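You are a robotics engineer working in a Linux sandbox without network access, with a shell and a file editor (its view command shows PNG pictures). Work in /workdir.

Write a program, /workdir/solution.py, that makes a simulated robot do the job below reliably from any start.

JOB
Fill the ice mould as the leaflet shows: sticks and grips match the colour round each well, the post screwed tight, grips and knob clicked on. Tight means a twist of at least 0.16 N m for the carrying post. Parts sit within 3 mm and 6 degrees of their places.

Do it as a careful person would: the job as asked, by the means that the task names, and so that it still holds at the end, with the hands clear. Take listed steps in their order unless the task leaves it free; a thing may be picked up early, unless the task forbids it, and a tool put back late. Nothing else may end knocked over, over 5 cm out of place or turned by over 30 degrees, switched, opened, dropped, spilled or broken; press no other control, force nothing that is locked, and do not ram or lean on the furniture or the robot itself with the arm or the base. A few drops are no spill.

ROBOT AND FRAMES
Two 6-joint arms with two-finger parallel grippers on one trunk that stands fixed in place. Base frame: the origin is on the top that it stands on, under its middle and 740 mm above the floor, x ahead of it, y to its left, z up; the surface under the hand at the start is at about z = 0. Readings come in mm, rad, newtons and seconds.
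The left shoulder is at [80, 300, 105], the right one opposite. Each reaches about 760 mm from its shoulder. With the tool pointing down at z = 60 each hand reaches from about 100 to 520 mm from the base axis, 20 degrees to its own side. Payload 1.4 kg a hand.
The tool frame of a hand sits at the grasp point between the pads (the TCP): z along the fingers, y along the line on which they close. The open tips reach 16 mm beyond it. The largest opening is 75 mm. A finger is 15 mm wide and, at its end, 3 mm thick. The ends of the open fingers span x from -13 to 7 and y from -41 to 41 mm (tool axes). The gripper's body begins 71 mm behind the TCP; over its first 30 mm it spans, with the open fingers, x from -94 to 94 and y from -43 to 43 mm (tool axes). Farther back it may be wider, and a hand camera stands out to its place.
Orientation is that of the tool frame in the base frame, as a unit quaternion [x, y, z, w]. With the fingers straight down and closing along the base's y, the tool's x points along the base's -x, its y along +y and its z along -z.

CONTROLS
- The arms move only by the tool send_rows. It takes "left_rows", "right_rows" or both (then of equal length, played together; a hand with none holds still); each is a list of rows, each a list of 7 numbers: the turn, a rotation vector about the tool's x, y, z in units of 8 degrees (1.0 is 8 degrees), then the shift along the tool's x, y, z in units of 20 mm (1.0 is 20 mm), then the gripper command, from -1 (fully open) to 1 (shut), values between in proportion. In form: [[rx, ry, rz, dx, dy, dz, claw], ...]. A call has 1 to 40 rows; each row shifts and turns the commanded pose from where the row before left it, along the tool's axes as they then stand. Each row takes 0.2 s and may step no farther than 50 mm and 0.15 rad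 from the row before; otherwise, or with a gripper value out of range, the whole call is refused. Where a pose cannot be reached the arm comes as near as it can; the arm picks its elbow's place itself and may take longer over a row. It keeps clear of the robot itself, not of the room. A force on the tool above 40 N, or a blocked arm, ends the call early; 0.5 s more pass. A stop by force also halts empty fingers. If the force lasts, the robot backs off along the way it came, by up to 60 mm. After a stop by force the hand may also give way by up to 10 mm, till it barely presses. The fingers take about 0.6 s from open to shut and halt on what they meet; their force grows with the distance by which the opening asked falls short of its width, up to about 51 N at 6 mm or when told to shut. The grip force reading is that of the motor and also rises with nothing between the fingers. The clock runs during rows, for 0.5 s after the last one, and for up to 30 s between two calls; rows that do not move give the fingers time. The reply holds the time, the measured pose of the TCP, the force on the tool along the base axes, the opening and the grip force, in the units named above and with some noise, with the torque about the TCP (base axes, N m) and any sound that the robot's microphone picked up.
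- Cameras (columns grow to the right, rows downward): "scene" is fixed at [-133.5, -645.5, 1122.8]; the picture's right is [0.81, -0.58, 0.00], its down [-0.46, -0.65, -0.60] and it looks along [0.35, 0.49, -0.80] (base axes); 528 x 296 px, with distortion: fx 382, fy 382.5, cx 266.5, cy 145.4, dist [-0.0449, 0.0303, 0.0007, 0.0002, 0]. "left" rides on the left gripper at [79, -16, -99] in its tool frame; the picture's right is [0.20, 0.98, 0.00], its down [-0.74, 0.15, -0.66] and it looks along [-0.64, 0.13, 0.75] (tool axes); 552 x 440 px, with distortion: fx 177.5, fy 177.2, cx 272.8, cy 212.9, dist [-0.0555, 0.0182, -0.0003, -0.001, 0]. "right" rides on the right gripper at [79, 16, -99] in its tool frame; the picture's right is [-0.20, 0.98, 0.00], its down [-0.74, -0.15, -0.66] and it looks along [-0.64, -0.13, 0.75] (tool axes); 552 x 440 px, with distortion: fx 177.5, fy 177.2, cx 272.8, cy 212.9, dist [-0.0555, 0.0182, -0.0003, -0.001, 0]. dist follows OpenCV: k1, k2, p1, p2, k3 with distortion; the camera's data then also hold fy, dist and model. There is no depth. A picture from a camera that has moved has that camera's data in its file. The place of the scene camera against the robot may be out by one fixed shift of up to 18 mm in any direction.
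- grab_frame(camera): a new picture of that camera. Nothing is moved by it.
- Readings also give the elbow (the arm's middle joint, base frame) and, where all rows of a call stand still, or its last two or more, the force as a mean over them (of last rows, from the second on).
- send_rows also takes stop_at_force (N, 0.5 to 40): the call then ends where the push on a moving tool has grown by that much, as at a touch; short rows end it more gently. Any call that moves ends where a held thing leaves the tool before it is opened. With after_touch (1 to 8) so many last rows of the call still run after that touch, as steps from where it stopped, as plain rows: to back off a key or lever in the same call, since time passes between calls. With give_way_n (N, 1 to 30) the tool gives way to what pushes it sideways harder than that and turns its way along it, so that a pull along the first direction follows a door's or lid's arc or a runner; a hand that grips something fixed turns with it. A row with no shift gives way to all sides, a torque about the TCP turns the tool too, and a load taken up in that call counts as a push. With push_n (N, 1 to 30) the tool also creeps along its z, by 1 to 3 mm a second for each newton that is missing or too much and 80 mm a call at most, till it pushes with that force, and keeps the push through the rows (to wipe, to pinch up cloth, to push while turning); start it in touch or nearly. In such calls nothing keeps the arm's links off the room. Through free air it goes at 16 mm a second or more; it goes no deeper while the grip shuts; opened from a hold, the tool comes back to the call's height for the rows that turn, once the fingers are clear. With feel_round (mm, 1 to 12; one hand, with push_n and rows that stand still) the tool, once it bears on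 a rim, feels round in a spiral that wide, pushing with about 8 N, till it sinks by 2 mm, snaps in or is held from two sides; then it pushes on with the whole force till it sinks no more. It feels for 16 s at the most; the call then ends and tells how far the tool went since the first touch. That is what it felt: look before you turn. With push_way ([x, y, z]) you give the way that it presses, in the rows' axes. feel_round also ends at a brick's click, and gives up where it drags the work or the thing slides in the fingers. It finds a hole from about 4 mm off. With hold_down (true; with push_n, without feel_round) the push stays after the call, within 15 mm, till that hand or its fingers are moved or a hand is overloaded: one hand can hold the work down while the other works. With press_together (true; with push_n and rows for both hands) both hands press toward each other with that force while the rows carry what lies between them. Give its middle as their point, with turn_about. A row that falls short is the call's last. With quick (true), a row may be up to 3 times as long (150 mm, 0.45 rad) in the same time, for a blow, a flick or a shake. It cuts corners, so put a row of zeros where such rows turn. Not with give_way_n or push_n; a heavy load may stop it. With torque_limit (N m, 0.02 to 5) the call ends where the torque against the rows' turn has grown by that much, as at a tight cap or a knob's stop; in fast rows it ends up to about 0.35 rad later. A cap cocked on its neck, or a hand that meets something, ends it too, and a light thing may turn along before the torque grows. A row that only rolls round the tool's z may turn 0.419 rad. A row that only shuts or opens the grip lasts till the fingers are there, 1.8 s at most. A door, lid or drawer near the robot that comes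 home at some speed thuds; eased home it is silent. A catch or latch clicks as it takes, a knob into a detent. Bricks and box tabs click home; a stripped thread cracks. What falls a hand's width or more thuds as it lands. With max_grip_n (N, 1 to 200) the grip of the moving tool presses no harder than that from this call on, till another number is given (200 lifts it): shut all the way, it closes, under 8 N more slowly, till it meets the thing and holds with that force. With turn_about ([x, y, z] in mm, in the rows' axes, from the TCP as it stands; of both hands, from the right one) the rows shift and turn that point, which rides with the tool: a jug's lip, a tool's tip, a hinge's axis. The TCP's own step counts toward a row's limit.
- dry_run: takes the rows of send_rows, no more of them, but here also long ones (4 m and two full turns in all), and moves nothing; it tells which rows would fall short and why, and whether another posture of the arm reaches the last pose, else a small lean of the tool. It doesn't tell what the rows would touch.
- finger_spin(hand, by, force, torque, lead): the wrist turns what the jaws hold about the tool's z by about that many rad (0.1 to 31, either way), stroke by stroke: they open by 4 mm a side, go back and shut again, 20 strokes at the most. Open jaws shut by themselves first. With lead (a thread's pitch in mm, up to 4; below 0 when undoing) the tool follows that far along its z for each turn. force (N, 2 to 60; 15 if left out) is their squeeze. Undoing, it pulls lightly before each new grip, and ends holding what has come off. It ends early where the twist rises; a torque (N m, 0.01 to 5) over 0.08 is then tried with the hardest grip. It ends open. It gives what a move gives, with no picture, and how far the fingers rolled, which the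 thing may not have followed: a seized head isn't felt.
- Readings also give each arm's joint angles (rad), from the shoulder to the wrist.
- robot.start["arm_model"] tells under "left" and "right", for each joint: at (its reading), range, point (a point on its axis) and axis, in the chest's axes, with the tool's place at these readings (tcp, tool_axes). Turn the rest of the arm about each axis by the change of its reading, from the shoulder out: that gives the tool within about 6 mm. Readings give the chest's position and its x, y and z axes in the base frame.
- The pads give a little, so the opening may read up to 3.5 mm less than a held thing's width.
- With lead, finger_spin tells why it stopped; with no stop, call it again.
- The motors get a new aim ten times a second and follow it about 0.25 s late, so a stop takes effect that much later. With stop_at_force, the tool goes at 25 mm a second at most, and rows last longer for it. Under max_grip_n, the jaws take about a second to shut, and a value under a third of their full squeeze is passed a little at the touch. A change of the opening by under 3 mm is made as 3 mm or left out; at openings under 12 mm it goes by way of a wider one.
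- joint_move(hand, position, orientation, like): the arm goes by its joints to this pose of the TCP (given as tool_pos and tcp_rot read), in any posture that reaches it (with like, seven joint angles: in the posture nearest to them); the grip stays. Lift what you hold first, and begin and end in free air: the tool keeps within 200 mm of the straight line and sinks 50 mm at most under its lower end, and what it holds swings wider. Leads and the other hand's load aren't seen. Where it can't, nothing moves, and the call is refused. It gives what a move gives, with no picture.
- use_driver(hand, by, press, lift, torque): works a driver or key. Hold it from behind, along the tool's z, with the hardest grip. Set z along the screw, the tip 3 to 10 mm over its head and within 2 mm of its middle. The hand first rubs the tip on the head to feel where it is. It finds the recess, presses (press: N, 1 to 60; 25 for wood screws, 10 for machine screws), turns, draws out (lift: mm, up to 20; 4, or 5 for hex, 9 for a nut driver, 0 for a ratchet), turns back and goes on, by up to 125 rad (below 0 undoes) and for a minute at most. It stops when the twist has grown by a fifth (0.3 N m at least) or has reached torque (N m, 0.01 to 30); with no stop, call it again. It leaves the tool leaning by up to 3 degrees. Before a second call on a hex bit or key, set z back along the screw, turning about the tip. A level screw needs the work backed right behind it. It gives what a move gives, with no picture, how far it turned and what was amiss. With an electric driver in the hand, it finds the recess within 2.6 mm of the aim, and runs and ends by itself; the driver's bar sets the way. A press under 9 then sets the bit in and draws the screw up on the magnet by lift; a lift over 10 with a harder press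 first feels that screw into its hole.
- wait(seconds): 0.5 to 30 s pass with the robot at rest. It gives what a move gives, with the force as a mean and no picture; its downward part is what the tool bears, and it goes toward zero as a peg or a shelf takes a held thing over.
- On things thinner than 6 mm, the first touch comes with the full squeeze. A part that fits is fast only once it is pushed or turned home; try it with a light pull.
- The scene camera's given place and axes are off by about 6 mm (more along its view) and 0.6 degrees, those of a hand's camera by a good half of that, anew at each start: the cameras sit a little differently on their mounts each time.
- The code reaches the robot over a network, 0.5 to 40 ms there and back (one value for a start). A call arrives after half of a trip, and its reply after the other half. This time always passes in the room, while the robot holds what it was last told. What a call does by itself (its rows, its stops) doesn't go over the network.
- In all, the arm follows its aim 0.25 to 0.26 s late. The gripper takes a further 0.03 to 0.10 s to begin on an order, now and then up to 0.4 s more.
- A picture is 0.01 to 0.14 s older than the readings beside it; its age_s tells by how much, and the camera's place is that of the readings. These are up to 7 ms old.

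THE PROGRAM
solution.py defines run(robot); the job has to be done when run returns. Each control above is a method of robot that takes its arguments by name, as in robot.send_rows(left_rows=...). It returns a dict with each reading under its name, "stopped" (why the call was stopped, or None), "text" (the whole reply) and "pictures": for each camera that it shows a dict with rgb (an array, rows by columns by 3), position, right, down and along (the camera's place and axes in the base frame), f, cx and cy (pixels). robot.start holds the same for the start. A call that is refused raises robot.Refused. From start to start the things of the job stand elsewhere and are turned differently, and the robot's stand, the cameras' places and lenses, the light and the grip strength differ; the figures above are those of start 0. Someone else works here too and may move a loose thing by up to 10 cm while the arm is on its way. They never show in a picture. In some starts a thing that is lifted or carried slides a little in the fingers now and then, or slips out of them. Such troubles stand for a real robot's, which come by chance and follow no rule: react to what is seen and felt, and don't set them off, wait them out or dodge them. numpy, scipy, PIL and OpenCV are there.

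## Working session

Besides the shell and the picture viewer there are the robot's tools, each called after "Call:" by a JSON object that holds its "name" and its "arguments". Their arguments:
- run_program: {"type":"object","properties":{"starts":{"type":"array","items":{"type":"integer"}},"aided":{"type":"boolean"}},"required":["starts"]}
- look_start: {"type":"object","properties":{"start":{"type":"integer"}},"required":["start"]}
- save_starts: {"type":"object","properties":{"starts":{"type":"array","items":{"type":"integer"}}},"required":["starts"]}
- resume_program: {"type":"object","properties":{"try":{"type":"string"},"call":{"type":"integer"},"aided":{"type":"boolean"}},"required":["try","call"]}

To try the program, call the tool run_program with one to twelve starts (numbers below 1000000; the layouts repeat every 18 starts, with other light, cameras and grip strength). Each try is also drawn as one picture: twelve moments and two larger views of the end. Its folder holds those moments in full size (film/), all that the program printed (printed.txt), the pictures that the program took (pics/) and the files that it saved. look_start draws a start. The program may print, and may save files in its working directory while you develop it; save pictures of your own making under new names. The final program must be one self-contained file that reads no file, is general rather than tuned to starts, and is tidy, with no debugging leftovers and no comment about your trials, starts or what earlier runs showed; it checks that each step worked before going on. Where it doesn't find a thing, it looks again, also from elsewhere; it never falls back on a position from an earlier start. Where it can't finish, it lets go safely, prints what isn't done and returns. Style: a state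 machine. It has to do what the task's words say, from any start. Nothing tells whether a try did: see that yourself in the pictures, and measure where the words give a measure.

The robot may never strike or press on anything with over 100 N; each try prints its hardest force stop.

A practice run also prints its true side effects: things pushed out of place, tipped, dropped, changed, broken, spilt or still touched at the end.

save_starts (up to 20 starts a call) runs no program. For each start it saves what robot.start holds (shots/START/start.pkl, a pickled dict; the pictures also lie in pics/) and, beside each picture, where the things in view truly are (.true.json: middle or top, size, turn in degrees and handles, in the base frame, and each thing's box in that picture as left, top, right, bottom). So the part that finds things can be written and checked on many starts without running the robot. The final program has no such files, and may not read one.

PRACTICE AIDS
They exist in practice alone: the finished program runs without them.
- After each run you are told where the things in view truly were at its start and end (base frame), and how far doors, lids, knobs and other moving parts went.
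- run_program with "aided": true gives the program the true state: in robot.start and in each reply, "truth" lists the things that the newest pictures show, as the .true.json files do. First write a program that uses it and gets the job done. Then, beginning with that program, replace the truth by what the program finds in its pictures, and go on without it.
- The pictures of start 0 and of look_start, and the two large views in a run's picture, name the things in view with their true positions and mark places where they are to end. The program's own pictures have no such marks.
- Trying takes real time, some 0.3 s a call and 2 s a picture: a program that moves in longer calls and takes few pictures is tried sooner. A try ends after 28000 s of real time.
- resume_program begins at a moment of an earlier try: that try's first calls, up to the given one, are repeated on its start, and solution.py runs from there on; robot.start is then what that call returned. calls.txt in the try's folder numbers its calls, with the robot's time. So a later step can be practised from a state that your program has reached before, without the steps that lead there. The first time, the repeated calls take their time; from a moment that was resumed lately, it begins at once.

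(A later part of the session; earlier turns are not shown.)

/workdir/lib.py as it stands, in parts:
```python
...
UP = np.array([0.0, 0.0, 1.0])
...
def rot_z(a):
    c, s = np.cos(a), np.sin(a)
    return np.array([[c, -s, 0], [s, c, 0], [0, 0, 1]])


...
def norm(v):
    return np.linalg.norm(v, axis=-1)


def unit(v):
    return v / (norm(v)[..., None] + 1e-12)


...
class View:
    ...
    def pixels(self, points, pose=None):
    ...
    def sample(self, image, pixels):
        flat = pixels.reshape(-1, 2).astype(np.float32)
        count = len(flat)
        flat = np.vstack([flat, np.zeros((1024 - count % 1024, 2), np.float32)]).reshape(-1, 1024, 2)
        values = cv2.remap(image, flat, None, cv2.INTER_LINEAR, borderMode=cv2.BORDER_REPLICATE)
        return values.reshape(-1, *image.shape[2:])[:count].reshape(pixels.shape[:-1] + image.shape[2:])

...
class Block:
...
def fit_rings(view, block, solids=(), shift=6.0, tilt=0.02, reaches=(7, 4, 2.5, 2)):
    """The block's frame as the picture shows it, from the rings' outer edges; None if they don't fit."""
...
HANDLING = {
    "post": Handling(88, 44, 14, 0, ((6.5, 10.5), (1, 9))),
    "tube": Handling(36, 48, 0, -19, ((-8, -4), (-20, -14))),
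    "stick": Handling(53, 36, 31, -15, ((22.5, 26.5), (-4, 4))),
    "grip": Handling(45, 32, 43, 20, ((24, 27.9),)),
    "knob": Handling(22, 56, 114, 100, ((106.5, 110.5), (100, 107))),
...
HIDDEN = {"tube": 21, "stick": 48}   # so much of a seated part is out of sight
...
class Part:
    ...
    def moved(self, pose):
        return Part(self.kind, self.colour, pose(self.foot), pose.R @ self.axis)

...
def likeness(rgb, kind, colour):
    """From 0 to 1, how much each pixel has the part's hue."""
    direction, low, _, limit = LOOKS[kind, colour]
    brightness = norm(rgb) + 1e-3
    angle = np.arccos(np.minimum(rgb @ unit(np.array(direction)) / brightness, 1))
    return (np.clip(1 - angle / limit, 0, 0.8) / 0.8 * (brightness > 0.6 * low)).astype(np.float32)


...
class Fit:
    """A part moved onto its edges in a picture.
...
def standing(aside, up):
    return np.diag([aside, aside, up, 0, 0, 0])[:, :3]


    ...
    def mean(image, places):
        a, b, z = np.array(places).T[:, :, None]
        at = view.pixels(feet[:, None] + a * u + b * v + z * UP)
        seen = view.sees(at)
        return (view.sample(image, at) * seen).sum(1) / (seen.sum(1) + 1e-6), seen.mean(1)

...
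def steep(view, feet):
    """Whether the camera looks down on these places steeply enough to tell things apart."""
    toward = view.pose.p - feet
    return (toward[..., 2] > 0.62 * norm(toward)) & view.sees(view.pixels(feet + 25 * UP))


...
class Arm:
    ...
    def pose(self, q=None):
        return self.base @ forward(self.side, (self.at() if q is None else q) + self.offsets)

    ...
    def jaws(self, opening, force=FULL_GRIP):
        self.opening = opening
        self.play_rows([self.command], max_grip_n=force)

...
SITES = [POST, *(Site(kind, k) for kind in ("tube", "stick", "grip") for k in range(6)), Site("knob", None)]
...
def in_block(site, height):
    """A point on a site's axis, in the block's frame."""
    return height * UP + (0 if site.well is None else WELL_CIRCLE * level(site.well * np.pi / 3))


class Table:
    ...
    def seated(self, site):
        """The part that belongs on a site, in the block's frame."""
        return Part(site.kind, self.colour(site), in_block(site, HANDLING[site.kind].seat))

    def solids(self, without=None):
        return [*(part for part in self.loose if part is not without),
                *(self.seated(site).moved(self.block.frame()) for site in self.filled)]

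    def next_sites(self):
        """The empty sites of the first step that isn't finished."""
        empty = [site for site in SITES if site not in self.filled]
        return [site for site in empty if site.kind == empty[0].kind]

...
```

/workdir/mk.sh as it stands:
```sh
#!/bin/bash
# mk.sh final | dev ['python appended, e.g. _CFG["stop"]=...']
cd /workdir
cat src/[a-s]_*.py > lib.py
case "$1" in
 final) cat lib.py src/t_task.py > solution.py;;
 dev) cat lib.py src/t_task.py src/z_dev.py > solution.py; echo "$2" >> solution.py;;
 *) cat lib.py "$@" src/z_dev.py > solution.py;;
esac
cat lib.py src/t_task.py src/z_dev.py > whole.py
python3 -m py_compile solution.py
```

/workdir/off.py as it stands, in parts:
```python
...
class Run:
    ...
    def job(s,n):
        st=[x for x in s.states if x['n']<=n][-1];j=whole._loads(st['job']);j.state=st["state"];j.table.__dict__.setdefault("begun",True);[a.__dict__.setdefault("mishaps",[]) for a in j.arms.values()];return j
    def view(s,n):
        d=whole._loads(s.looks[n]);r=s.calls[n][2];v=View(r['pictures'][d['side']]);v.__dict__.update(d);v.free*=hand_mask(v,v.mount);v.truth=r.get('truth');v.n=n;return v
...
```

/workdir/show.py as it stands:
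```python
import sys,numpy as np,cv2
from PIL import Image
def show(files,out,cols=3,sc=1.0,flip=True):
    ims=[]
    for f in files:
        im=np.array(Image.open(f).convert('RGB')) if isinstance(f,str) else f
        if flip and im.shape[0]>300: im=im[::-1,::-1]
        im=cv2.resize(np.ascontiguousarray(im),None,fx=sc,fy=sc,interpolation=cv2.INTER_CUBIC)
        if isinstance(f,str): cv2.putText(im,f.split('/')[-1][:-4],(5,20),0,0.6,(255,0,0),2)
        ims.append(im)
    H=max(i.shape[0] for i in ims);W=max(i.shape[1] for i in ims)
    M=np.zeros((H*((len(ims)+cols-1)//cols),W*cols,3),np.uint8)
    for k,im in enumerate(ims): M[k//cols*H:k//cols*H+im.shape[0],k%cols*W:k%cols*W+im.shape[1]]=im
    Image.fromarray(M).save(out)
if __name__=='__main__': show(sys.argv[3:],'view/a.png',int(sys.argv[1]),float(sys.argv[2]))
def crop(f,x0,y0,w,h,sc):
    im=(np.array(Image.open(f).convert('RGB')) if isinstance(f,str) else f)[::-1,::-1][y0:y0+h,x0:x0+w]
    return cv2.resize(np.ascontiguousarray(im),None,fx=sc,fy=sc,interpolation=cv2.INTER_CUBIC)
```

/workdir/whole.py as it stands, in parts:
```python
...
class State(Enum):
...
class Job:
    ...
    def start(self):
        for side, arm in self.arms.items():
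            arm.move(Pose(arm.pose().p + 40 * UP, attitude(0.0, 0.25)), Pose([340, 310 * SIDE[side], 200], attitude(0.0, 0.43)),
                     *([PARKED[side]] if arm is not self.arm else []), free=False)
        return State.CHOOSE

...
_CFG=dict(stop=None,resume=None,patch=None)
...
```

Call:
{"name": "resume_program", "arguments": {"try": "034_start112", "call": 88}}

```text
start 112: the program ran to its end; ended at 240 s after 78 calls; force stops 0; side effects: none; picture: runs/035_start112/film.png
truly, at the start (base frame, mm): freezer block middle [371.0, -97.0, 22.0], turned -92.0 degrees; mould tube middle [266.0, 254.0, 29.0], turned -95.0 degrees; cucumber stick middle [389.0, 94.0, 34.0], turned -95.0 degrees; mould tube middle [261.0, 179.0, 29.0], turned -95.0 degrees; carrot stick middle [401.0, 243.0, 34.0], turned -95.0 degrees; mould tube middle [255.0, 104.0, 29.0], turned -95.0 degrees; beetroot stick middle [455.0, 164.0, 34.0], turned -95.0 degrees; mould tube middle [326.0, 249.0, 29.0], turned -95.0 degrees; cucumber stick middle [461.0, 239.0, 34.0], turned -95.0 degrees; mould tube middle [320.0, 174.0, 29.0], turned -95.0 degrees; carrot stick middle [449.0, 89.0, 34.0], turned -95.0 degrees; mould tube middle [314.0, 100.0, 29.0], turned -95.0 degrees; beetroot stick middle [395.0, 169.0, 34.0], turned -95.0 degrees; carrying post middle [439.0, -337.0, 61.0], turned -92.0 degrees; carrying knob middle [435.0, -432.0, 20.0], turned -92.0 degrees; green grip middle [317.0, -382.0, 29.0], turned -92.0 degrees
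truly, at the end (base frame, mm): freezer block middle [435.0, -146.0, 22.0], turned -96.0 degrees; mould tube middle [266.0, 254.0, 29.0], turned -95.0 degrees; cucumber stick middle [389.0, 94.0, 34.0], turned -95.0 degrees; mould tube middle [261.0, 179.0, 29.0], turned -95.0 degrees; carrot stick middle [401.0, 243.0, 34.0], turned -95.0 degrees; mould tube middle [255.0, 104.0, 29.0], turned -95.0 degrees; beetroot stick middle [455.0, 164.0, 34.0], turned -95.0 degrees; mould tube middle [326.0, 249.0, 29.0], turned -95.0 degrees; cucumber stick middle [461.0, 239.0, 34.0], turned -95.0 degrees; mould tube middle [320.0, 174.0, 29.0], turned -95.0 degrees; carrot stick middle [449.0, 89.0, 34.0], turned -95.0 degrees; mould tube middle [314.0, 100.0, 29.0], turned -95.0 degrees; beetroot stick middle [395.0, 169.0, 34.0], turned -95.0 degrees; carrying post middle [435.0, -146.0, 90.0], turned -123.0 degrees; carrying knob middle [435.0, -432.0, 20.0], turned -92.0 degrees; green grip middle [317.0, -382.0, 29.0], turned -92.0 degrees

real 267 s, cpu 22 s, 166 calls, sim 240 s
```

```bash
cd /workdir && grep -v "^      [a-z]* *\(stick\|tube\|grip\|knob\) \[" runs/035_start112/log.txt | sed 's/array//g; s/  */ /g' | cut -c1-170 | head -70
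```

```text
#88 t=0 SURVEY 
#103 t=144 FIND_FALLEN 
 search_fallen 0.69 ('post', ([ 493.16, -345.44, 18.8 ]), ([ 0.98, -0.07, -0.17]))
 search_fallen 0.70 ('post', ([ 488.74, -345.81, 24.49]), ([ 0.98, -0.12, -0.16]))
 fallen post [ 488.74 -345.81 24.49] [ 0.98 -0.12 -0.16] None
#112 t=168 PICK right post at [ 432.9 -339.11 33.74] -> None merit 13 lean 27
 fit[pick] post shown 1.00 agreed 0.75 moved [-1.26 1.01 0.2 ]
 fit[pick] post shown 1.00 agreed 0.70 moved [ 0.31 -0. -1.01]
 #118 jaws (0,) gap 26.9 moved [ 0.51 -0.11 -0.1 ] F [ 2.1 -0.9 4.9] T [ 0.15 0.24 -0.02]
 #119 follow* err [1.75 0.17 3.98] rot 20 F [-1.3 -0.1 -6. ] T [-0.03 -0.16 0. ] gap 26.9
 load moved along -4.6 across 0.1 y -0.8 pivot -0.0
 load [ 74.58 -0.54 -44.73] [-0.81 -0. 0.59]
#120 t=181 CARRY 
#120 t=181 SET_DOWN 
#123 t=187 STAND 
 #124 follow* err [-0.55 -0.34 0.56] rot 1 F [0.1 1.5 3. ] T [-0.06 0.12 -0.03] gap 26.9
 #125 follow* err [-0.44 -0.3 1.02] rot 2 F [0.5 0.8 1.7] T [-0.1 0.13 0.06] gap 26.9
 #126 follow* err [-0.66 -0.44 4.01] rot 1 F [1.8 0.9 4.9] T [0.23 0.25 0.01] gap 26.9
 #127 jaws (44,) gap 43.9 moved [-0.09 -0.26 0.8 ] F [-0.3 -0.2 0.9] T [-0.02 -0.02 -0.02]
 #128 follow* err [0.09 0.32 1.89] rot 0 F [ 0.1 -1.7 -3.9] T [ 0.05 -0.09 0.02] gap 43.9
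#128 t=193 PICK right post at [407.14 -78.37 39.7 ] -> [ 436.58 -127.1 30. ] merit 9 lean 7
 fit[pick] post shown 1.00 agreed 0.72 moved [-1.1 -0.01 0.45]
 fit[pick] post shown 1.00 agreed 0.61 moved [ 0.84 0.98 -0.36]
 #134 jaws (0,) gap 26.7 moved [ 0.04 0.07 -0.47] F [-2.6 -2.4 4.2] T [0.28 0.13 0.04]
 #135 follow* err [ 0.38 0.35 -0.65] rot 2 F [-11.5 -5.6 -6.7] T [ 0.05 -0.14 0. ] gap 26.7
 load moved along -0.7 across -0.4 y 0.1 pivot -0.0
 load [-88.4 0.45 25.47] [ 0.99 -0. -0.17]
#136 t=205 CARRY 
#136 t=205 SET_DOWN 
#140 t=212 STAND 
 #141 follow* err [0.1 0.08 1.56] rot 9 F [ 0.2 -0.1 1.8] T [-0.02 0.09 -0.01] gap 26.7
 #142 follow* err [-0.34 -0.43 0.82] rot 14 F [ 0.3 -1.7 2.6] T [-0.07 0.1 0.01] gap 26.7
 #143 follow* err [0.8 1.06 3.95] rot 14 F [-0.4 3.2 3.1] T [ 0.05 0.15 -0.03] gap 26.7
 #144 jaws (44,) gap 43.7 moved [ 0.04 -0.48 0.49] F [ 0. -0.2 0.5] T [0.02 0.03 0.02]
 #145 follow* err [ 0.57 1.05 -0.48] rot 13 F [ 0.4 0.8 -4.1] T [ 0.09 -0.11 0.02] gap 43.7
#145 t=217 PICK right post at [ 435.02 -128.57 30. ] -> Site(kind='post', well=None) merit 18 lean 18
 fit[pick] post shown 1.00 agreed 0.79 moved [ 0.45 -0.41 -0.04]
 fit[pick] post shown 1.00 agreed 0.63 moved [0.4 0.21 1.38]
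 #151 jaws (0,) gap 26.9 moved [-0.26 -0.48 -0.64] F [5.4 3.3 1.7] T [-0.11 0.05 -0.11]
 #152 follow* err [-0.53 -0.02 1.54] rot 10 F [-11.2 -4. -8.9] T [ 0.02 -0.13 -0.03] gap 26.9
 load moved along -1.2 across 0.8 y 0.3 pivot -0.0
 load [25.07 0.21 94.86] [-0.31 0. -0.95]
#153 t=229 CARRY 
#155 t=232 ALIGN 
 #156 sight dblock [0.59 0.1 0.54] tilt [-2. -1.] offset [ 0.05 0.03 35.35]
 #158 sight dblock [0.27 0.16 0.63] tilt [-4. -2.] offset [-1.26 1.67 20.09]
 #160 sight dblock [-0.25 0.18 0.49] tilt [-3. -2.] offset [ 0.78 0.74 20.16]
#160 t=235 LOWER 
 #161 follow* err [-0.49 0.39 -0.71] rot 5 F [8.6 3.3 2.1] T [-0.08 0.13 -0.02] gap 26.9
 #162 sight dblock [-0.73 0.56 0.53] tilt [-1. -5.] offset [-0.22 -0.13 5.73]
 #163 follow* err [ 0.09 -0.88 3.54] rot 4 F [10.5 2.5 4. ] T [-0.06 0.33 0.12] gap 26.9
#163 t=238 RELEASE 
 #164 jaws (44,) gap 43.9 moved [ 1.95 0.83 -0.69] F [9. 2.1 3.1] T [0.01 0.13 0.1 ]
 #165 follow* err [-0.14 0.16 -0.13] rot 4 F [-10.6 -3.7 -5.7] T [ 0.05 -0.12 0.02] gap 43.9
#165 t=240 CHECK 
 #166 sight dblock [ 0.63 -1.08 0.47] tilt [-2. -1.] 
 fit[check] post shown 1.00 agreed 0.75 moved [-0.02 0.15 3.24]
#166 t=240 SCREW 
```

```bash
cd /workdir && rm -rf src_035 && cp -r src src_035 && cat > /tmp/cfg.py <<'E'
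_dropped=set()
import zlib
def _stop(j,s):
    mode=zlib.crc32(str(j.robot.start['left_tool_pos']).encode())%2
    when=State.LOWER if mode else State.CARRY
    if s is when and j.arm.load.kind not in _dropped and (mode==0 or j.arm.load.kind!='post') and len(j.table.filled) in (0,3,9,15,19):
        _dropped.add(j.arm.load.kind);print('TEST: drop',when.name,j.arm.load);j.arm.jaws(HANDLING[j.arm.load.kind].opening);j.arm.jaws(0)
    return j.robot.t>1800 or j.troubles>14
_CFG["stop"]=_stop
E
./mk.sh dev "$(cat /tmp/cfg.py)"
```

```text
(no output)
```

Call:
{"name": "run_program", "arguments": {"starts": [100,101,102,103,104,105]}}

```text
start 100: the program ran to its end; ended at 1106 s after 875 calls; force stops 0; side effects: none; picture: runs/036_start100/film.png
truly, at the start (base frame, mm): freezer block middle [301.0, 11.0, 22.0], turned -97.0 degrees; mould tube middle [212.0, 335.0, 29.0], turned -90.0 degrees; cucumber stick middle [347.0, 185.0, 34.0], turned -90.0 degrees; mould tube middle [212.0, 260.0, 29.0], turned -90.0 degrees; carrot stick middle [347.0, 335.0, 34.0], turned -90.0 degrees; mould tube middle [212.0, 185.0, 29.0], turned -90.0 degrees; beetroot stick middle [407.0, 260.0, 34.0], turned -90.0 degrees; mould tube middle [272.0, 335.0, 29.0], turned -90.0 degrees; cucumber stick middle [407.0, 335.0, 34.0], turned -90.0 degrees; mould tube middle [272.0, 260.0, 29.0], turned -90.0 degrees; carrot stick middle [407.0, 185.0, 34.0], turned -90.0 degrees; beetroot stick middle [347.0, 260.0, 34.0], turned -90.0 degrees; carrying post middle [389.0, -223.0, 61.0], turned -83.0 degrees; carrying knob middle [400.0, -318.0, 20.0], turned -83.0 degrees; green grip middle [276.0, -287.0, 29.0], turned -83.0 degrees; orange grip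 middle [225.0, -369.0, 29.0], turned -83.0 degrees
truly, at the end (base frame, mm): freezer block middle [302.0, 11.0, 22.0], turned -97.0 degrees; mould tube middle [352.0, -28.0, 35.0], turned -153.0 degrees; cucumber stick middle [293.0, -52.0, 44.0], turned -123.0 degrees; mould tube middle [293.0, -53.0, 35.0], turned 180.0 degrees; carrot stick middle [353.0, -26.0, 44.0], turned -164.0 degrees; mould tube middle [360.0, 35.0, 35.0], turned -61.0 degrees; beetroot stick middle [241.0, -14.0, 44.0], turned -143.0 degrees; mould tube middle [242.0, -14.0, 35.0], turned -98.0 degrees; cucumber stick middle [309.0, 74.0, 44.0], turned -140.0 degrees; mould tube middle [309.0, 74.0, 35.0], turned -177.0 degrees; carrot stick middle [197.0, 219.0, 21.0], turned 176.0 degrees; mould tube middle [195.0, 210.0, 23.0], turned 175.0 degrees; beetroot stick middle [348.0, 260.0, 34.0], turned -94.0 degrees; carrying post middle [302.0, 11.0, 85.0], turned -29.0 degrees; carrying knob middle [302.0, 11.0, 144.0], turned -73.0 degrees; green grip middle [293.0, -53.0, 76.0], turned -25.0 degrees
TEST: drop CARRY orange grip
CARRY: the orange grip has left the fingers
ALIGN: the orange grip can't be brought over its place
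ALIGN: the right arm didn't get to its place
ALIGN: the right arm didn't get to its place
LOWER: the orange grip doesn't go into place
PICK: the orange grip isn't where it was
FIND_FALLEN: the right arm has no place to look from
TEST: drop CARRY knob
CARRY: the knob has left the fingers
PICK: the knob isn't where it was
The mould is filled.
real 2567 s, cpu 93 s, 875 calls, sim 1106 s

start 101: the program ran to its end; ended at 1030 s after 1682 calls; force stops 0; side effects: none; picture: runs/036_start101/film.png
truly, at the start (base frame, mm): freezer block middle [313.0, -59.0, 22.0], turned -84.0 degrees; mould tube middle [212.0, 285.0, 29.0], turned -90.0 degrees; cucumber stick middle [347.0, 135.0, 34.0], turned -90.0 degrees; mould tube middle [212.0, 210.0, 29.0], turned -90.0 degrees; carrot stick middle [347.0, 285.0, 34.0], turned -90.0 degrees; mould tube middle [212.0, 135.0, 29.0], turned -90.0 degrees; beetroot stick middle [407.0, 210.0, 34.0], turned -90.0 degrees; mould tube middle [272.0, 285.0, 29.0], turned -90.0 degrees; cucumber stick middle [407.0, 285.0, 34.0], turned -90.0 degrees; mould tube middle [272.0, 210.0, 29.0], turned -90.0 degrees; carrot stick middle [407.0, 135.0, 34.0], turned -90.0 degrees; mould tube middle [272.0, 135.0, 29.0], turned -90.0 degrees; beetroot stick middle [347.0, 210.0, 34.0], turned -90.0 degrees; carrying post middle [391.0, -266.0, 61.0], turned -89.0 degrees; carrying knob middle [393.0, -361.0, 20.0], turned -89.0 degrees; green grip middle [272.0, -318.0, 29.0], turned -89.0 degrees
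truly, at the end (base frame, mm): freezer block middle [313.0, -59.0, 22.0], turned -84.0 degrees; mould tube middle [320.0, -123.0, 35.0], turned 180.0 degrees; cucumber stick middle [321.0, -124.0, 44.0], turned -118.0 degrees; mould tube middle [255.0, 164.0, 23.0], turned -160.0 degrees; carrot stick middle [259.0, 155.0, 21.0], turned -168.0 degrees; mould tube middle [364.0, -22.0, 35.0], turned -149.0 degrees; beetroot stick middle [362.0, -21.0, 44.0], turned -131.0 degrees; mould tube middle [262.0, -97.0, 35.0], turned -95.0 degrees; cucumber stick middle [307.0, 1.0, 44.0], turned -47.0 degrees; mould tube middle [254.0, -33.0, 35.0], turned -102.0 degrees; carrot stick middle [256.0, -30.0, 44.0], turned -106.0 degrees; mould tube middle [306.0, 4.0, 35.0], turned -128.0 degrees; beetroot stick middle [347.0, 209.0, 34.0], turned -84.0 degrees; carrying post middle [313.0, -59.0, 85.0], turned -50.0 degrees; carrying knob middle [393.0, -361.0, 20.0], turned -89.0 degrees; green grip middle [272.0, -318.0, 29.0], turned -89.0 degrees
TEST: drop CARRY orange grip
CARRY: the orange grip has left the fingers
ALIGN: the orange grip has slid in the fingers
ALIGN: the orange grip can't be brought over its place
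ALIGN: the orange grip has slid in the fingers
LOWER: the orange grip doesn't go into place
PICK: the orange grip isn't where it was
PICK: the fingers don't get round the orange grip
RECOVER: the left arm was held up: stopped in row 3 (left hand): the held thing left the tool; the commanded pose is now the measured one
PICK: the orange grip isn't where it was
SET_DOWN: the left arm didn't get to its place
PICK: the orange grip isn't where it was
real 2652 s, cpu 117 s, 1682 calls, sim 1030 s

start 102: the program ran to its end; ended at 1122 s after 733 calls; force stops 0; side effects: im grip4 is still touched; picture: runs/036_start102/film.png
truly, at the start (base frame, mm): freezer block middle [293.0, 8.0, 22.0], turned -86.0 degrees; mould tube middle [214.0, 358.0, 29.0], turned -93.0 degrees; cucumber stick middle [342.0, 201.0, 34.0], turned -93.0 degrees; mould tube middle [211.0, 283.0, 29.0], turned -93.0 degrees; carrot stick middle [349.0, 351.0, 34.0], turned -93.0 degrees; mould tube middle [207.0, 208.0, 29.0], turned -93.0 degrees; beetroot stick middle [405.0, 273.0, 34.0], turned -93.0 degrees; mould tube middle [274.0, 355.0, 29.0], turned -93.0 degrees; cucumber stick middle [409.0, 348.0, 34.0], turned -93.0 degrees; mould tube middle [271.0, 280.0, 29.0], turned -93.0 degrees; carrot stick middle [402.0, 199.0, 34.0], turned -93.0 degrees; mould tube middle [267.0, 205.0, 29.0], turned -93.0 degrees; beetroot stick middle [346.0, 276.0, 34.0], turned -93.0 degrees; carrying post middle [403.0, -225.0, 61.0], turned -90.0 degrees; carrying knob middle [403.0, -320.0, 20.0], turned -90.0 degrees; green grip middle [283.0, -275.0, 29.0], turned -90.0 degrees
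truly, at the end (base frame, mm): freezer block middle [293.0, 9.0, 22.0], turned -86.0 degrees; mould tube middle [297.0, -55.0, 35.0], turned 150.0 degrees; cucumber stick middle [297.0, -55.0, 44.0], turned -131.0 degrees; mould tube middle [350.0, -18.0, 36.0], turned -136.0 degrees; carrot stick middle [348.0, -19.0, 45.0], turned -165.0 degrees; beetroot stick middle [238.0, -27.0, 44.0], turned -151.0 degrees; mould tube middle [288.0, 72.0, 35.0], turned -48.0 degrees; cucumber stick middle [288.0, 73.0, 44.0], turned -147.0 degrees; mould tube middle [239.0, -27.0, 35.0], turned 147.0 degrees; carrot stick middle [233.0, 38.0, 44.0], turned -133.0 degrees; mould tube middle [235.0, 37.0, 35.0], turned 129.0 degrees; carrying post middle [293.0, 9.0, 85.0], turned -53.0 degrees; carrying knob middle [403.0, -320.0, 20.0], turned -90.0 degrees; green grip middle [283.0, -275.0, 29.0], turned -90.0 degrees; orange grip middle [349.0, -15.0, 77.0], turned 17.0 degrees; purple grip middle [346.0, 44.0, 76.0], turned -72.0 degrees
FIND_FALLEN: not found: orange grip
FIND_FALLEN: not found: orange grip
FIND_FALLEN: not found: orange grip
FIND_FALLEN: not found: orange grip
FIND_FALLEN: not found: orange grip
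FIND_FALLEN: not found: orange grip
FIND_FALLEN: not found: orange grip
FIND_FALLEN: not found: orange grip
FIND_FALLEN: not found: orange grip
ALIGN: the orange grip has slid in the fingers
ALIGN: the orange grip has slid in the fingers
ALIGN: the orange grip has slid in the fingers
real 2482 s, cpu 189 s, 733 calls, sim 1122 s

start 103: the program ran to its end; ended at 546 s after 380 calls; force stops 0; side effects: im tube0 is still touched; picture: runs/036_start103/film.png
truly, at the start (base frame, mm): freezer block middle [295.0, -44.0, 22.0], turned -95.0 degrees; mould tube middle [212.0, 285.0, 29.0], turned -90.0 degrees; cucumber stick middle [347.0, 135.0, 34.0], turned -90.0 degrees; mould tube middle [212.0, 210.0, 29.0], turned -90.0 degrees; carrot stick middle [347.0, 285.0, 34.0], turned -90.0 degrees; mould tube middle [212.0, 135.0, 29.0], turned -90.0 degrees; beetroot stick middle [407.0, 210.0, 34.0], turned -90.0 degrees; mould tube middle [272.0, 285.0, 29.0], turned -90.0 degrees; cucumber stick middle [407.0, 285.0, 34.0], turned -90.0 degrees; mould tube middle [272.0, 210.0, 29.0], turned -90.0 degrees; carrot stick middle [407.0, 135.0, 34.0], turned -90.0 degrees; mould tube middle [272.0, 135.0, 29.0], turned -90.0 degrees; beetroot stick middle [347.0, 210.0, 34.0], turned -90.0 degrees; carrying post middle [400.0, -259.0, 61.0], turned -95.0 degrees; carrying knob middle [391.0, -354.0, 20.0], turned -95.0 degrees; green grip middle [276.0, -297.0, 29.0], turned -95.0 degrees
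truly, at the end (base frame, mm): freezer block middle [364.0, -64.0, 22.0], turned -95.0 degrees; mould tube middle [359.0, -125.0, 58.0], turned -139.0 degrees; cucumber stick middle [347.0, 135.0, 34.0], turned -90.0 degrees; carrot stick middle [347.0, 285.0, 34.0], turned -90.0 degrees; mould tube middle [416.0, -101.0, 35.0], turned -171.0 degrees; beetroot stick middle [407.0, 210.0, 34.0], turned -90.0 degrees; mould tube middle [272.0, 285.0, 29.0], turned -90.0 degrees; cucumber stick middle [407.0, 285.0, 34.0], turned -90.0 degrees; mould tube middle [272.0, 210.0, 29.0], turned -90.0 degrees; carrot stick middle [407.0, 135.0, 34.0], turned -90.0 degrees; mould tube middle [272.0, 135.0, 29.0], turned -90.0 degrees; beetroot stick middle [347.0, 210.0, 34.0], turned -90.0 degrees; carrying post middle [364.0, -64.0, 85.0], turned -66.0 degrees; carrying knob middle [391.0, -354.0, 20.0], turned -95.0 degrees; green grip middle [276.0, -297.0, 29.0], turned -95.0 degrees; orange grip middle [209.0, -366.0, 29.0], turned -95.0 degrees
ALIGN: the block isn't where it was
ALIGN: the block isn't where it was
ALIGN: the block isn't where it was
ALIGN: the block isn't where it was
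ALIGN: the block isn't where it was
LOWER: the block isn't where it was
ALIGN: the block isn't where it was
ALIGN: the block isn't where it was
ALIGN: the block isn't where it was
ALIGN: the block isn't where it was
ALIGN: the block isn't where it was
ALIGN: the block isn't where it was
real 1363 s, cpu 38 s, 380 calls, sim 546 s

start 104: the program ran to its end; ended at 1196 s after 822 calls; force stops 0; side effects: none; picture: runs/036_start104/film.png
truly, at the start (base frame, mm): freezer block middle [369.0, -148.0, 22.0], turned -91.0 degrees; mould tube middle [262.0, 185.0, 29.0], turned -90.0 degrees; cucumber stick middle [397.0, 35.0, 34.0], turned -90.0 degrees; mould tube middle [262.0, 110.0, 29.0], turned -90.0 degrees; carrot stick middle [397.0, 185.0, 34.0], turned -90.0 degrees; beetroot stick middle [457.0, 110.0, 34.0], turned -90.0 degrees; mould tube middle [322.0, 185.0, 29.0], turned -90.0 degrees; cucumber stick middle [457.0, 185.0, 34.0], turned -90.0 degrees; mould tube middle [322.0, 110.0, 29.0], turned -90.0 degrees; carrot stick middle [457.0, 35.0, 34.0], turned -90.0 degrees; mould tube middle [322.0, 35.0, 29.0], turned -90.0 degrees; beetroot stick middle [397.0, 110.0, 34.0], turned -90.0 degrees; carrying post middle [429.0, -398.0, 61.0], turned -97.0 degrees; carrying knob middle [417.0, -492.0, 20.0], turned -97.0 degrees; green grip middle [303.0, -433.0, 29.0], turned -97.0 degrees; orange grip middle [235.0, -500.0, 29.0], turned -97.0 degrees
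truly, at the end (base frame, mm): freezer block middle [369.0, -148.0, 22.0], turned -91.0 degrees; mould tube middle [314.0, -115.0, 35.0], turned -127.0 degrees; cucumber stick middle [368.0, -212.0, 44.0], turned -119.0 degrees; carrot stick middle [312.0, -114.0, 44.0], turned -129.0 degrees; mould tube middle [423.0, -181.0, 35.0], turned 171.0 degrees; beetroot stick middle [312.0, -179.0, 44.0], turned -126.0 degrees; mould tube middle [313.0, -179.0, 35.0], turned -95.0 degrees; cucumber stick middle [369.0, -82.0, 44.0], turned -127.0 degrees; mould tube middle [370.0, -84.0, 35.0], turned -146.0 degrees; mould tube middle [367.0, -212.0, 35.0], turned -66.0 degrees; carrying post middle [369.0, -148.0, 85.0], turned -60.0 degrees; carrying knob middle [417.0, -492.0, 20.0], turned -97.0 degrees; green grip middle [303.0, -433.0, 29.0], turned -97.0 degrees; orange grip middle [235.0, -500.0, 29.0], turned -97.0 degrees; purple grip middle [425.0, -117.0, 76.0], turned -50.0 degrees; green grip middle [370.0, -84.0, 77.0], turned -50.0 degrees
FIND_FALLEN: not found: green grip
FIND_FALLEN: not found: green grip
FIND_FALLEN: not found: green grip
FIND_FALLEN: not found: green grip
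FIND_FALLEN: not found: green grip
FIND_FALLEN: not found: green grip
FIND_FALLEN: not found: green grip
FIND_FALLEN: not found: green grip
FIND_FALLEN: not found: green grip
FIND_FALLEN: not found: green grip
FIND_FALLEN: not found: green grip
FIND_FALLEN: not found: green grip
real 2600 s, cpu 180 s, 822 calls, sim 1196 s

start 105: the program ran to its end; ended at 1169 s after 870 calls; force stops 0; side effects: none; picture: runs/036_start105/film.png
truly, at the start (base frame, mm): freezer block middle [313.0, 45.0, 22.0], turned -83.0 degrees; mould tube middle [212.0, 385.0, 29.0], turned -90.0 degrees; cucumber stick middle [347.0, 235.0, 34.0], turned -90.0 degrees; mould tube middle [212.0, 310.0, 29.0], turned -90.0 degrees; carrot stick middle [347.0, 385.0, 34.0], turned -90.0 degrees; mould tube middle [212.0, 235.0, 29.0], turned -90.0 degrees; beetroot stick middle [407.0, 310.0, 34.0], turned -90.0 degrees; mould tube middle [272.0, 385.0, 29.0], turned -90.0 degrees; cucumber stick middle [407.0, 385.0, 34.0], turned -90.0 degrees; mould tube middle [272.0, 310.0, 29.0], turned -90.0 degrees; carrot stick middle [407.0, 235.0, 34.0], turned -90.0 degrees; mould tube middle [272.0, 235.0, 29.0], turned -90.0 degrees; beetroot stick middle [347.0, 310.0, 34.0], turned -90.0 degrees; carrying post middle [389.0, -186.0, 61.0], turned -87.0 degrees; carrying knob middle [394.0, -281.0, 20.0], turned -87.0 degrees; green grip middle [272.0, -243.0, 29.0], turned -87.0 degrees
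truly, at the end (base frame, mm): freezer block middle [313.0, 45.0, 22.0], turned -83.0 degrees; mould tube middle [363.0, 84.0, 35.0], turned -96.0 degrees; cucumber stick middle [323.0, -18.0, 44.0], turned -84.0 degrees; mould tube middle [371.0, 20.0, 35.0], turned -137.0 degrees; carrot stick middle [372.0, 22.0, 44.0], turned 147.0 degrees; mould tube middle [321.0, -19.0, 35.0], turned -151.0 degrees; beetroot stick middle [261.0, 7.0, 44.0], turned -151.0 degrees; mould tube middle [253.0, 69.0, 35.0], turned -179.0 degrees; cucumber stick middle [305.0, 107.0, 44.0], turned -139.0 degrees; mould tube middle [262.0, 7.0, 35.0], turned -113.0 degrees; carrot stick middle [253.0, 70.0, 44.0], turned -131.0 degrees; mould tube middle [304.0, 108.0, 35.0], turned -133.0 degrees; beetroot stick middle [363.0, 85.0, 44.0], turned -137.0 degrees; carrying post middle [313.0, 45.0, 85.0], turned -44.0 degrees; carrying knob middle [313.0, 45.0, 144.0], turned -10.0 degrees; green grip middle [321.0, -19.0, 76.0], turned -61.0 degrees
TEST: drop LOWER tube
LOWER: the tube has left the fingers
TEST: drop LOWER purple stick
LOWER: the purple stick has left the fingers
TEST: drop LOWER orange grip
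LOWER: the orange grip has left the fingers
LOWER: the orange grip doesn't go into place
LOWER: the orange grip doesn't go into place
PICK: the green grip isn't where it was
TEST: drop LOWER knob
LOWER: the knob has left the fingers
The mould is filled.
real 2868 s, cpu 196 s, 870 calls, sim 1169 s
```

```bash
cd /workdir && for s in 100 101; do echo == $s; grep -E "^#.*(PICK|SURVEY|FALLEN|STAND|RELEASE|LOCATE)|^[A-Z_]+: |fallen|fit\[check" runs/036_start$s/log.txt | sed 's/array//g; s/  */ /g; s/Site(kind=//; s/merit/m/' | cut -c1-130 | awk '/TEST/{c=14} c>0{print; c--}' | head -60; done
```

```text
== 100
TEST: drop CARRY post
CARRY: the post has left the fingers
#78 t=116 SURVEY 
#90 t=132 PICK right post at [ 379.51 -225.52 4.55] -> 'post', well=None) m 18 lean 14
#106 t=151 RELEASE 
 fit[check] post shown 1.00 agreed 0.83 moved [-0.05 -0.38 3.84]
#162 t=294 PICK left tube at [205.67 332.85 4.05] -> 'tube', well=5) m 18 lean 14
#180 t=317 RELEASE 
 fit[check] tube shown 1.00 agreed 0.76 moved [-0.97 0.09 -0.18]
#186 t=320 PICK left tube at [204.89 257.85 4.91] -> 'tube', well=4) m 18 lean 14
#202 t=341 RELEASE 
 fit[check] tube shown 1.00 agreed 0.82 moved [-0.13 1.64 1.03]
#210 t=344 PICK left tube at [203.94 183.51 5.42] -> 'tube', well=0) m 17 lean 14
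TEST: drop CARRY tube
CARRY: the tube has left the fingers
 fit[check] tube shown 1.00 agreed 0.22 moved [-0.79 -1.4 -1.75]
 fit[check] tube shown 1.00 agreed 0.21 moved [-2.47 0.77 -6.51]
 fit[check] tube shown 1.00 agreed 0.05 moved [-0.25 0.19 -0.18]
CHECK: the tube isn't in its place
#233 t=377 SURVEY 
#248 t=386 PICK left tube at [204.14 182.44 6.42] -> 'tube', well=0) m 16 lean 14
#264 t=405 RELEASE 
 fit[check] tube shown 0.59 agreed 0.85 moved [-0.59 0.55 -0.74]
#273 t=408 PICK left tube at [265.25 333.09 4.13] -> 'tube', well=3) m 17 lean 26
#295 t=432 RELEASE 
 fit[check] tube shown 1.00 agreed 0.87 moved [-0.25 0.29 0.08]
#303 t=435 PICK left tube at [264.9 258.04 3.9 ] -> 'tube', well=1) m 18 lean 26
TEST: drop CARRY purple stick
CARRY: the purple stick has left the fingers
 fit[check] purple stick shown 1.00 agreed 0.47 moved [-1.8 1.65 -4.54]
#419 t=565 PICK left purple stick at [400.32 256.66 3.39] -> 'stick', well=3) m 19 lean 30
#437 t=587 RELEASE 
 fit[check] purple stick shown 1.00 agreed 0.70 moved [-1.29 0.71 -2.21]
#440 t=590 PICK left green stick at [400.59 331.62 3.33] -> 'stick', well=1) m 19 lean 30
#462 t=616 RELEASE 
 fit[check] green stick shown 1.00 agreed 0.83 moved [-1.19 -0.4 -0.82]
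#465 t=618 PICK left orange stick at [396.14 183.62 4.24] -> 'stick', well=2) m 19 lean 30
#483 t=637 RELEASE 
 fit[check] orange stick shown 1.00 agreed 0.66 moved [-1.25 0.31 -1.35]
#490 t=645 PICK right green grip at [ 207.22 -297.85 3.9 ] -> 'grip', well=1) m 16 lean 30
#509 t=669 RELEASE 
TEST: drop CARRY orange grip
CARRY: the orange grip has left the fingers
#559 t=727 PICK right orange grip at [ 258.57 -216.06 4.04] -> 'grip', well=2) m 17 lean 22
#576 t=747 RELEASE 
 fit[check] orange grip shown 1.00 agreed 0.88 moved [-0.18 -0.13 3.12]
#579 t=749 PICK right orange grip at [243.64 47.85 54.99] -> 'grip', well=5) m 14 lean 22
ALIGN: the orange grip can't be brought over its place
ALIGN: the right arm didn't get to its place
ALIGN: the right arm didn't get to its place
LOWER: the orange grip doesn't go into place
#703 t=875 STAND 
#709 t=881 PICK right orange grip at [205.54 258.48 4.79] -> 'grip', well=5) m 13 lean 34
PICK: the orange grip isn't where it was
#714 t=888 SURVEY 
TEST: drop CARRY knob
CARRY: the knob has left the fingers
#829 t=1044 PICK right knob at [294.1 8.89 134.75] -> 'knob', well=None) m 16 lean 22
PICK: the knob isn't where it was
#834 t=1051 SURVEY 
== 101
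TEST: drop CARRY post
CARRY: the post has left the fingers
#78 t=111 SURVEY 
#84 t=117 PICK right post at [ 382.43 -273.84 4.49] -> 'post', well=None) m 18 lean 14
#100 t=135 RELEASE 
 fit[check] post shown 1.00 agreed 0.82 moved [-0.05 0.15 3.7 ]
#153 t=280 PICK left tube at [213.68 277.14 6.39] -> 'tube', well=5) m 15 lean 18
#173 t=306 RELEASE 
 fit[check] tube shown 0.74 agreed 0.90 moved [ 0.01 -0.04 -0.02]
#178 t=309 PICK left tube at [212.49 202.58 5.26] -> 'tube', well=0) m 12 lean 18
#198 t=336 RELEASE 
 fit[check] tube shown 0.42 agreed 0.82 moved [-0.36 -0.08 -0.97]
#202 t=338 PICK left tube at [274.57 276.55 4.92] -> 'tube', well=4) m 16 lean 14
TEST: drop CARRY tube
CARRY: the tube has left the fingers
 fit[check] tube shown 1.00 agreed 0.21 moved [ 0.85 1.67 -3.42]
 fit[check] tube shown 1.00 agreed 0.13 moved [-0.9 -0.19 -1.71]
 fit[check] tube shown 1.00 agreed 0.08 moved [-0.3 0.02 0.21]
CHECK: the tube isn't in its place
#225 t=371 SURVEY 
#246 t=389 PICK left tube at [271.7 277.44 4.53] -> 'tube', well=4) m 16 lean 30
#262 t=408 RELEASE 
 fit[check] tube shown 1.00 agreed 0.88 moved [-0.51 0.11 -0.21]
#271 t=411 PICK left tube at [211.33 128.03 5.34] -> 'tube', well=1) m 17 lean 30
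#291 t=434 RELEASE 
 fit[check] tube shown 1.00 agreed 0.74 moved [-0.69 0.44 0.26]
#296 t=436 PICK left tube at [273.17 201.59 4.24] -> 'tube', well=3) m 18 lean 26
TEST: drop CARRY purple stick
CARRY: the purple stick has left the fingers
 fit[check] purple stick shown 1.00 agreed 0.31 moved [ 0.4 1.42 -3.25]
#397 t=551 PICK left purple stick at [409.6 199.28 3.25] -> 'stick', well=1) m 18 lean 18
#415 t=571 RELEASE 
 fit[check] purple stick shown 1.00 agreed 0.79 moved [-1.59 1.15 -0.94]
#418 t=574 PICK left orange stick at [405.41 124.75 4.36] -> 'stick', well=3) m 18 lean 14
#436 t=592 RELEASE 
 fit[check] orange stick shown 1.00 agreed 0.63 moved [-1.09 1.14 -0.26]
#439 t=595 PICK left green stick at [409.41 274.31 4.7 ] -> 'stick', well=2) m 17 lean 14
#457 t=615 RELEASE 
 fit[check] green stick shown 1.00 agreed 0.79 moved [-0.35 -1.01 1.52]
#464 t=623 PICK right purple grip at [ 207.53 -250.82 3.65] -> 'grip', well=1) m 17 lean 14
#483 t=647 RELEASE 
TEST: drop CARRY orange grip
CARRY: the orange grip has left the fingers
#529 t=699 PICK right orange grip at [ 267.47 -252.03 4.6 ] -> 'grip', well=0) m 16 lean 30
#550 t=723 RELEASE 
 fit[check] orange grip shown 1.00 agreed 0.87 moved [0.72 0.3 2.03]
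#553 t=726 PICK right orange grip at [368.2 -94.24 55.12] -> 'grip', well=3) m 14 lean 30
ALIGN: the orange grip has slid in the fingers
ALIGN: the orange grip can't be brought over its place
ALIGN: the orange grip has slid in the fingers
LOWER: the orange grip doesn't go into place
#660 t=821 STAND 
#664 t=826 PICK right orange grip at [220.87 152.93 5.02] -> 'grip', well=3) m 17 lean 22
PICK: the orange grip isn't where it was
#669 t=832 SURVEY 
```

```bash
cd /workdir && f(){ grep -v "^      [a-z]* *\(stick\|tube\|grip\|knob\) \[\|^      tube\|^      knob \[" runs/036_start$1/log.txt | sed 's/array//g; s/  */ /g; s/Site(kind=//; s/merit/m/; s/ rot .* gap/ gap/; s/dblock.*offset/offset/' | cut -c1-120 | grep -A$3 "$2" | head -$3; }; echo ==100; f 100 "#579 t=749" 8; echo ==102; f 102 "TEST: drop LOWER orange grip" 32; echo ==103; f 103 "TEST: drop LOWER tube" 22; echo ==104; f 104 "TEST: drop LOWER .* grip" 30
```

```text
==100
#579 t=749 PICK right orange grip at [243.64 47.85 54.99] -> 'grip', well=5) m 14 lean 22
 fit[pick] orange grip shown 0.62 agreed 0.86 moved [-2.34 -1.18 -1.2 ]
 fit[pick] orange grip shown 0.00 agreed 0.00 moved [0. 0. 0.]
 #585 jaws (0,) gap 15.8 moved [-0.07 0.09 0.08] F [4. 5.4 1.7] T [-0.05 0.11 0.04]
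 #586 follow* err [-0.95 -0.71 -1.62] gap 15.8
 load moved along -0.3 across 0.4 y -0.1 pivot 0.0
 load [16.76 -0.15 51.79] [-0.37 0. -0.93]
#587 t=757 CARRY 
==102
TEST: drop LOWER orange grip
 #478 send_rows: None ["right hand out of reach, approached as far as the arm can: row 1 (row 1: the arm can't take that
 #478 jaws (32,) gap 32.3 moved [-0.05 -0.16 -0.5 ] F [-0.1 -0.2 0.5] T [0.02 0.04 0. ]
 #479 jaws (0,) gap 0.0 moved [ 0.08 -0.01 0.01] F [-0.1 0.6 -0.1] T [0.01 0. 0. ]
LOWER: the orange grip has left the fingers
#480 t=643 RECOVER 
 #481 follow* err [1.25 0.07 0.18] gap 0.0
 #482 jaws (40,) gap 40.0 moved [-0.14 -0.05 0.37] F [-7.5 -4. -5. ] T [ 0.13 -0.09 -0.08]
#482 t=646 SURVEY 
#497 t=670 FIND_FALLEN 
 search_fallen 0.33 ('orange grip', ([ 277.46, -179.29, 8.96]), ([ 1. , -0.01, 0.01]))
FIND_FALLEN: not found: orange grip
#497 t=670 RECOVER 
 #498 follow* err [ 1.41 0.03 -0.78] gap 40.0
 #499 jaws (40,) gap 40.0 moved [-0.02 -0.43 -0.01] F [-3.9 1.4 -5.7] T [ 0.06 -0.11 -0.07]
#499 t=689 SURVEY 
#514 t=711 FIND_FALLEN 
 search_fallen 0.35 ('orange grip', ([ 275.64, -209.69, 24.29]), ([-0.04, -0.98, 0.18]))
FIND_FALLEN: not found: orange grip
#514 t=711 RECOVER 
 #515 follow* err [ 0.64 -0.59 -0.07] gap 40.0
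 #516 jaws (40,) gap 40.0 moved [-0.47 -0.05 0.01] F [-4.6 -0.2 -6.2] T [ 0.04 -0.1 -0.08]
#516 t=731 SURVEY 
#533 t=756 FIND_FALLEN 
 search_fallen 0.00 None
FIND_FALLEN: not found: orange grip
#533 t=756 RECOVER 
 #534 follow* err [-0.26 0.27 0.45] gap 35.8
 #535 jaws (40,) gap 39.8 moved [ 0.03 -0.67 0.36] F [-0.7 -0.5 -0.8] T [0. 0.04 0. ]
#535 t=758 SURVEY 
#552 t=787 FIND_FALLEN 
 search_fallen 0.39 ('orange grip', ([ 267.99, -204.8 , 26.41]), ([-0.68, -0.72, 0.09]))
==103
==104
TEST: drop LOWER green grip
 #602 jaws (32,) gap 32.3 moved [ 1.29 -0.3 0.1 ] F [1.5 0.1 3.3] T [ 0.05 0.17 -0.05]
 #603 jaws (0,) gap 0.0 moved [ 0.06 0.16 -0.4 ] F [1.3 0.4 3.5] T [0.01 0.19 0. ]
LOWER: the green grip has left the fingers
#604 t=773 RECOVER 
 #605 follow* err [0.69 0.37 1.76] gap 0.0
 #606 jaws (40,) gap 40.0 moved [-0.25 -0.23 -0.19] F [-5.3 -4. -4.5] T [ 0.05 -0.14 0.03]
#606 t=776 SURVEY 
#621 t=795 FIND_FALLEN 
 search_fallen 0.42 ('green grip', ([ 305.54, -435.79, 26.33]), ([-0.99, -0.14, 0.07]))
FIND_FALLEN: not found: green grip
#621 t=795 RECOVER 
 #622 follow* err [0.76 1.08 0.62] gap 40.0
 #623 jaws (40,) gap 40.0 moved [-0.26 -0.26 0.06] F [-6.2 -7.7 -7.8] T [ 0.16 -0.11 0.01]
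#623 t=810 SURVEY 
#638 t=837 FIND_FALLEN 
 search_fallen 0.38 ('green grip', ([ 308.75, -445.22, 25.23]), ([-0.89, -0.33, 0.31]))
FIND_FALLEN: not found: green grip
#638 t=837 RECOVER 
 #639 follow* err [ 0.39 -0.38 0.3 ] gap 40.0
 #640 jaws (40,) gap 40.0 moved [-0.11 0.06 0.01] F [-1.5 4.3 -5. ] T [-0.09 -0.1 -0.04]
#640 t=856 SURVEY 
#657 t=883 FIND_FALLEN 
 search_fallen 0.00 None
FIND_FALLEN: not found: green grip
#657 t=883 RECOVER 
 #658 follow* err [ 0.88 -0.08 -0.28] gap 35.8
 #659 jaws (40,) gap 40.0 moved [-0.16 0.4 -0.01] F [-3.8 0.4 -6.6] T [-0.03 -0.14 0.04]
#659 t=886 SURVEY 
 #661 follow err [-0.36 -2.52 -4.52] gap 40.0
```

```bash
cd /workdir && cat > q_ck.py <<'E'
from off import *
P={};A={}
for name in sys.argv[1:]:
    R=Run(name);st=R.states
    for i,s in enumerate(st[:-1]):
        if s['state']!='CHECK': continue
        n=min(k for k in R.looks if k>s['n']);j=R.job(s['n']);t=j.table;site=j.unchecked
        v=R.view(n);fr=fit_rings(v,t.block,t.solids(),3.0,0.008)
        if fr is None: continue
        t.block=Block.at(fr)
        def sc(site):
            part=t.seated(site).moved(fr);others=[o for o in t.solids() if norm((o.foot-part.foot)[:2])>5]
            f=Fit(v,part,standing(1.5,3.0),others,HIDDEN.get(site.kind,-1))
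            r,lo,hi=max(part.shape);pts=f.part.foot+np.vstack([r*.7*unit((v.pose.p-part.foot)*[1,1,0])@rot_z(a)+z*UP for a in(-.6,0,.6) for z in (hi-8,hi-4)])
            at=v.pixels(pts);like=v.sample(likeness(v.rgb,part.kind,part.colour),at).mean()
            return f.shown,f.agreed,like
        P.setdefault(site.kind,[]).append(sc(site))
        for o in SITES:
            if o not in t.filled and o.kind==t.next_sites()[0].kind and steep(v,fr(in_block(o,0))): A.setdefault(o.kind,[]).append(sc(o))
for k in ('tube','stick','grip','knob'):
  for tag,D in (('present',P),('absent',A)):
    if k in D:
        x=np.array(D[k]);x=x[x[:,0]>.3];print(k,tag,len(x),'agreed',np.percentile(x[:,1],[0,2,10,50,90,98,100]),'like',np.percentile(x[:,2],[0,2,10,50,90,98,100]))
E
(OMP_NUM_THREADS=1 python3 q_ck.py 024_start11{2,4,5,6,7,8,9} 024_start12{0,1,2} > /tmp/a1 2>&1 & OMP_NUM_THREADS=1 python3 q_ck.py 023_start10{0,1,2,3,4,5,6,7,8,9} > /tmp/a2 2>&1; wait); cat /tmp/a1 /tmp/a2
```

```text
tube present 59 agreed [0.49 0.62 0.72 0.83 0.89 0.93 0.93] like [0.15 0.2  0.62 0.93 1.   1.   1.  ]
tube absent 121 agreed [0.03 0.05 0.09 0.16 0.3  0.41 0.45] like [0.   0.   0.   0.18 0.5  0.68 0.79]
stick present 59 agreed [0.56 0.59 0.66 0.79 0.87 0.9  0.9 ] like [0.04 0.08 0.62 0.76 0.94 1.   1.  ]
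stick absent 113 agreed [0.13 0.13 0.17 0.27 0.4  0.49 0.51] like [0. 0. 0. 0. 0. 0. 0.]
grip present 60 agreed [0.82 0.83 0.86 0.89 0.94 0.98 0.98] like [0.24 0.27 0.35 0.87 0.98 0.99 0.99]
grip absent 131 agreed [0.   0.04 0.06 0.12 0.18 0.21 0.22] like [0.   0.   0.07 0.41 0.6  0.71 0.8 ]
knob present 10 agreed [0.59 0.61 0.73 0.87 0.92 0.97 0.98] like [0.66 0.7  0.86 0.98 1.   1.   1.  ]
knob absent 9 agreed [0.2  0.21 0.22 0.33 0.42 0.43 0.44] like [0.03 0.05 0.14 0.56 0.85 0.96 0.99]
tube present 56 agreed [0.48 0.56 0.67 0.83 0.89 0.91 0.93] like [0.35 0.55 0.66 0.91 1.   1.   1.  ]
tube absent 114 agreed [0.03 0.05 0.07 0.16 0.29 0.41 0.47] like [0.   0.   0.   0.13 0.47 0.61 0.73]
stick present 58 agreed [0.56 0.58 0.66 0.77 0.85 0.88 0.9 ] like [0.02 0.47 0.66 0.78 0.89 0.97 1.  ]
stick absent 112 agreed [0.13 0.14 0.17 0.28 0.38 0.44 0.47] like [0. 0. 0. 0. 0. 0. 0.]
grip present 60 agreed [0.76 0.8  0.84 0.89 0.93 0.98 1.  ] like [0.16 0.24 0.42 0.85 0.97 0.99 1.  ]
grip absent 133 agreed [0.   0.03 0.05 0.11 0.18 0.22 0.82] like [0.   0.   0.03 0.37 0.6  0.78 0.85]
knob present 10 agreed [0.8  0.8  0.8  0.86 1.   1.   1.  ] like [0.92 0.92 0.94 0.99 1.   1.   1.  ]
knob absent 9 agreed [0.2  0.2  0.24 0.39 0.53 0.53 0.53] like [0.02 0.02 0.04 0.41 0.76 0.95 0.99]
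```

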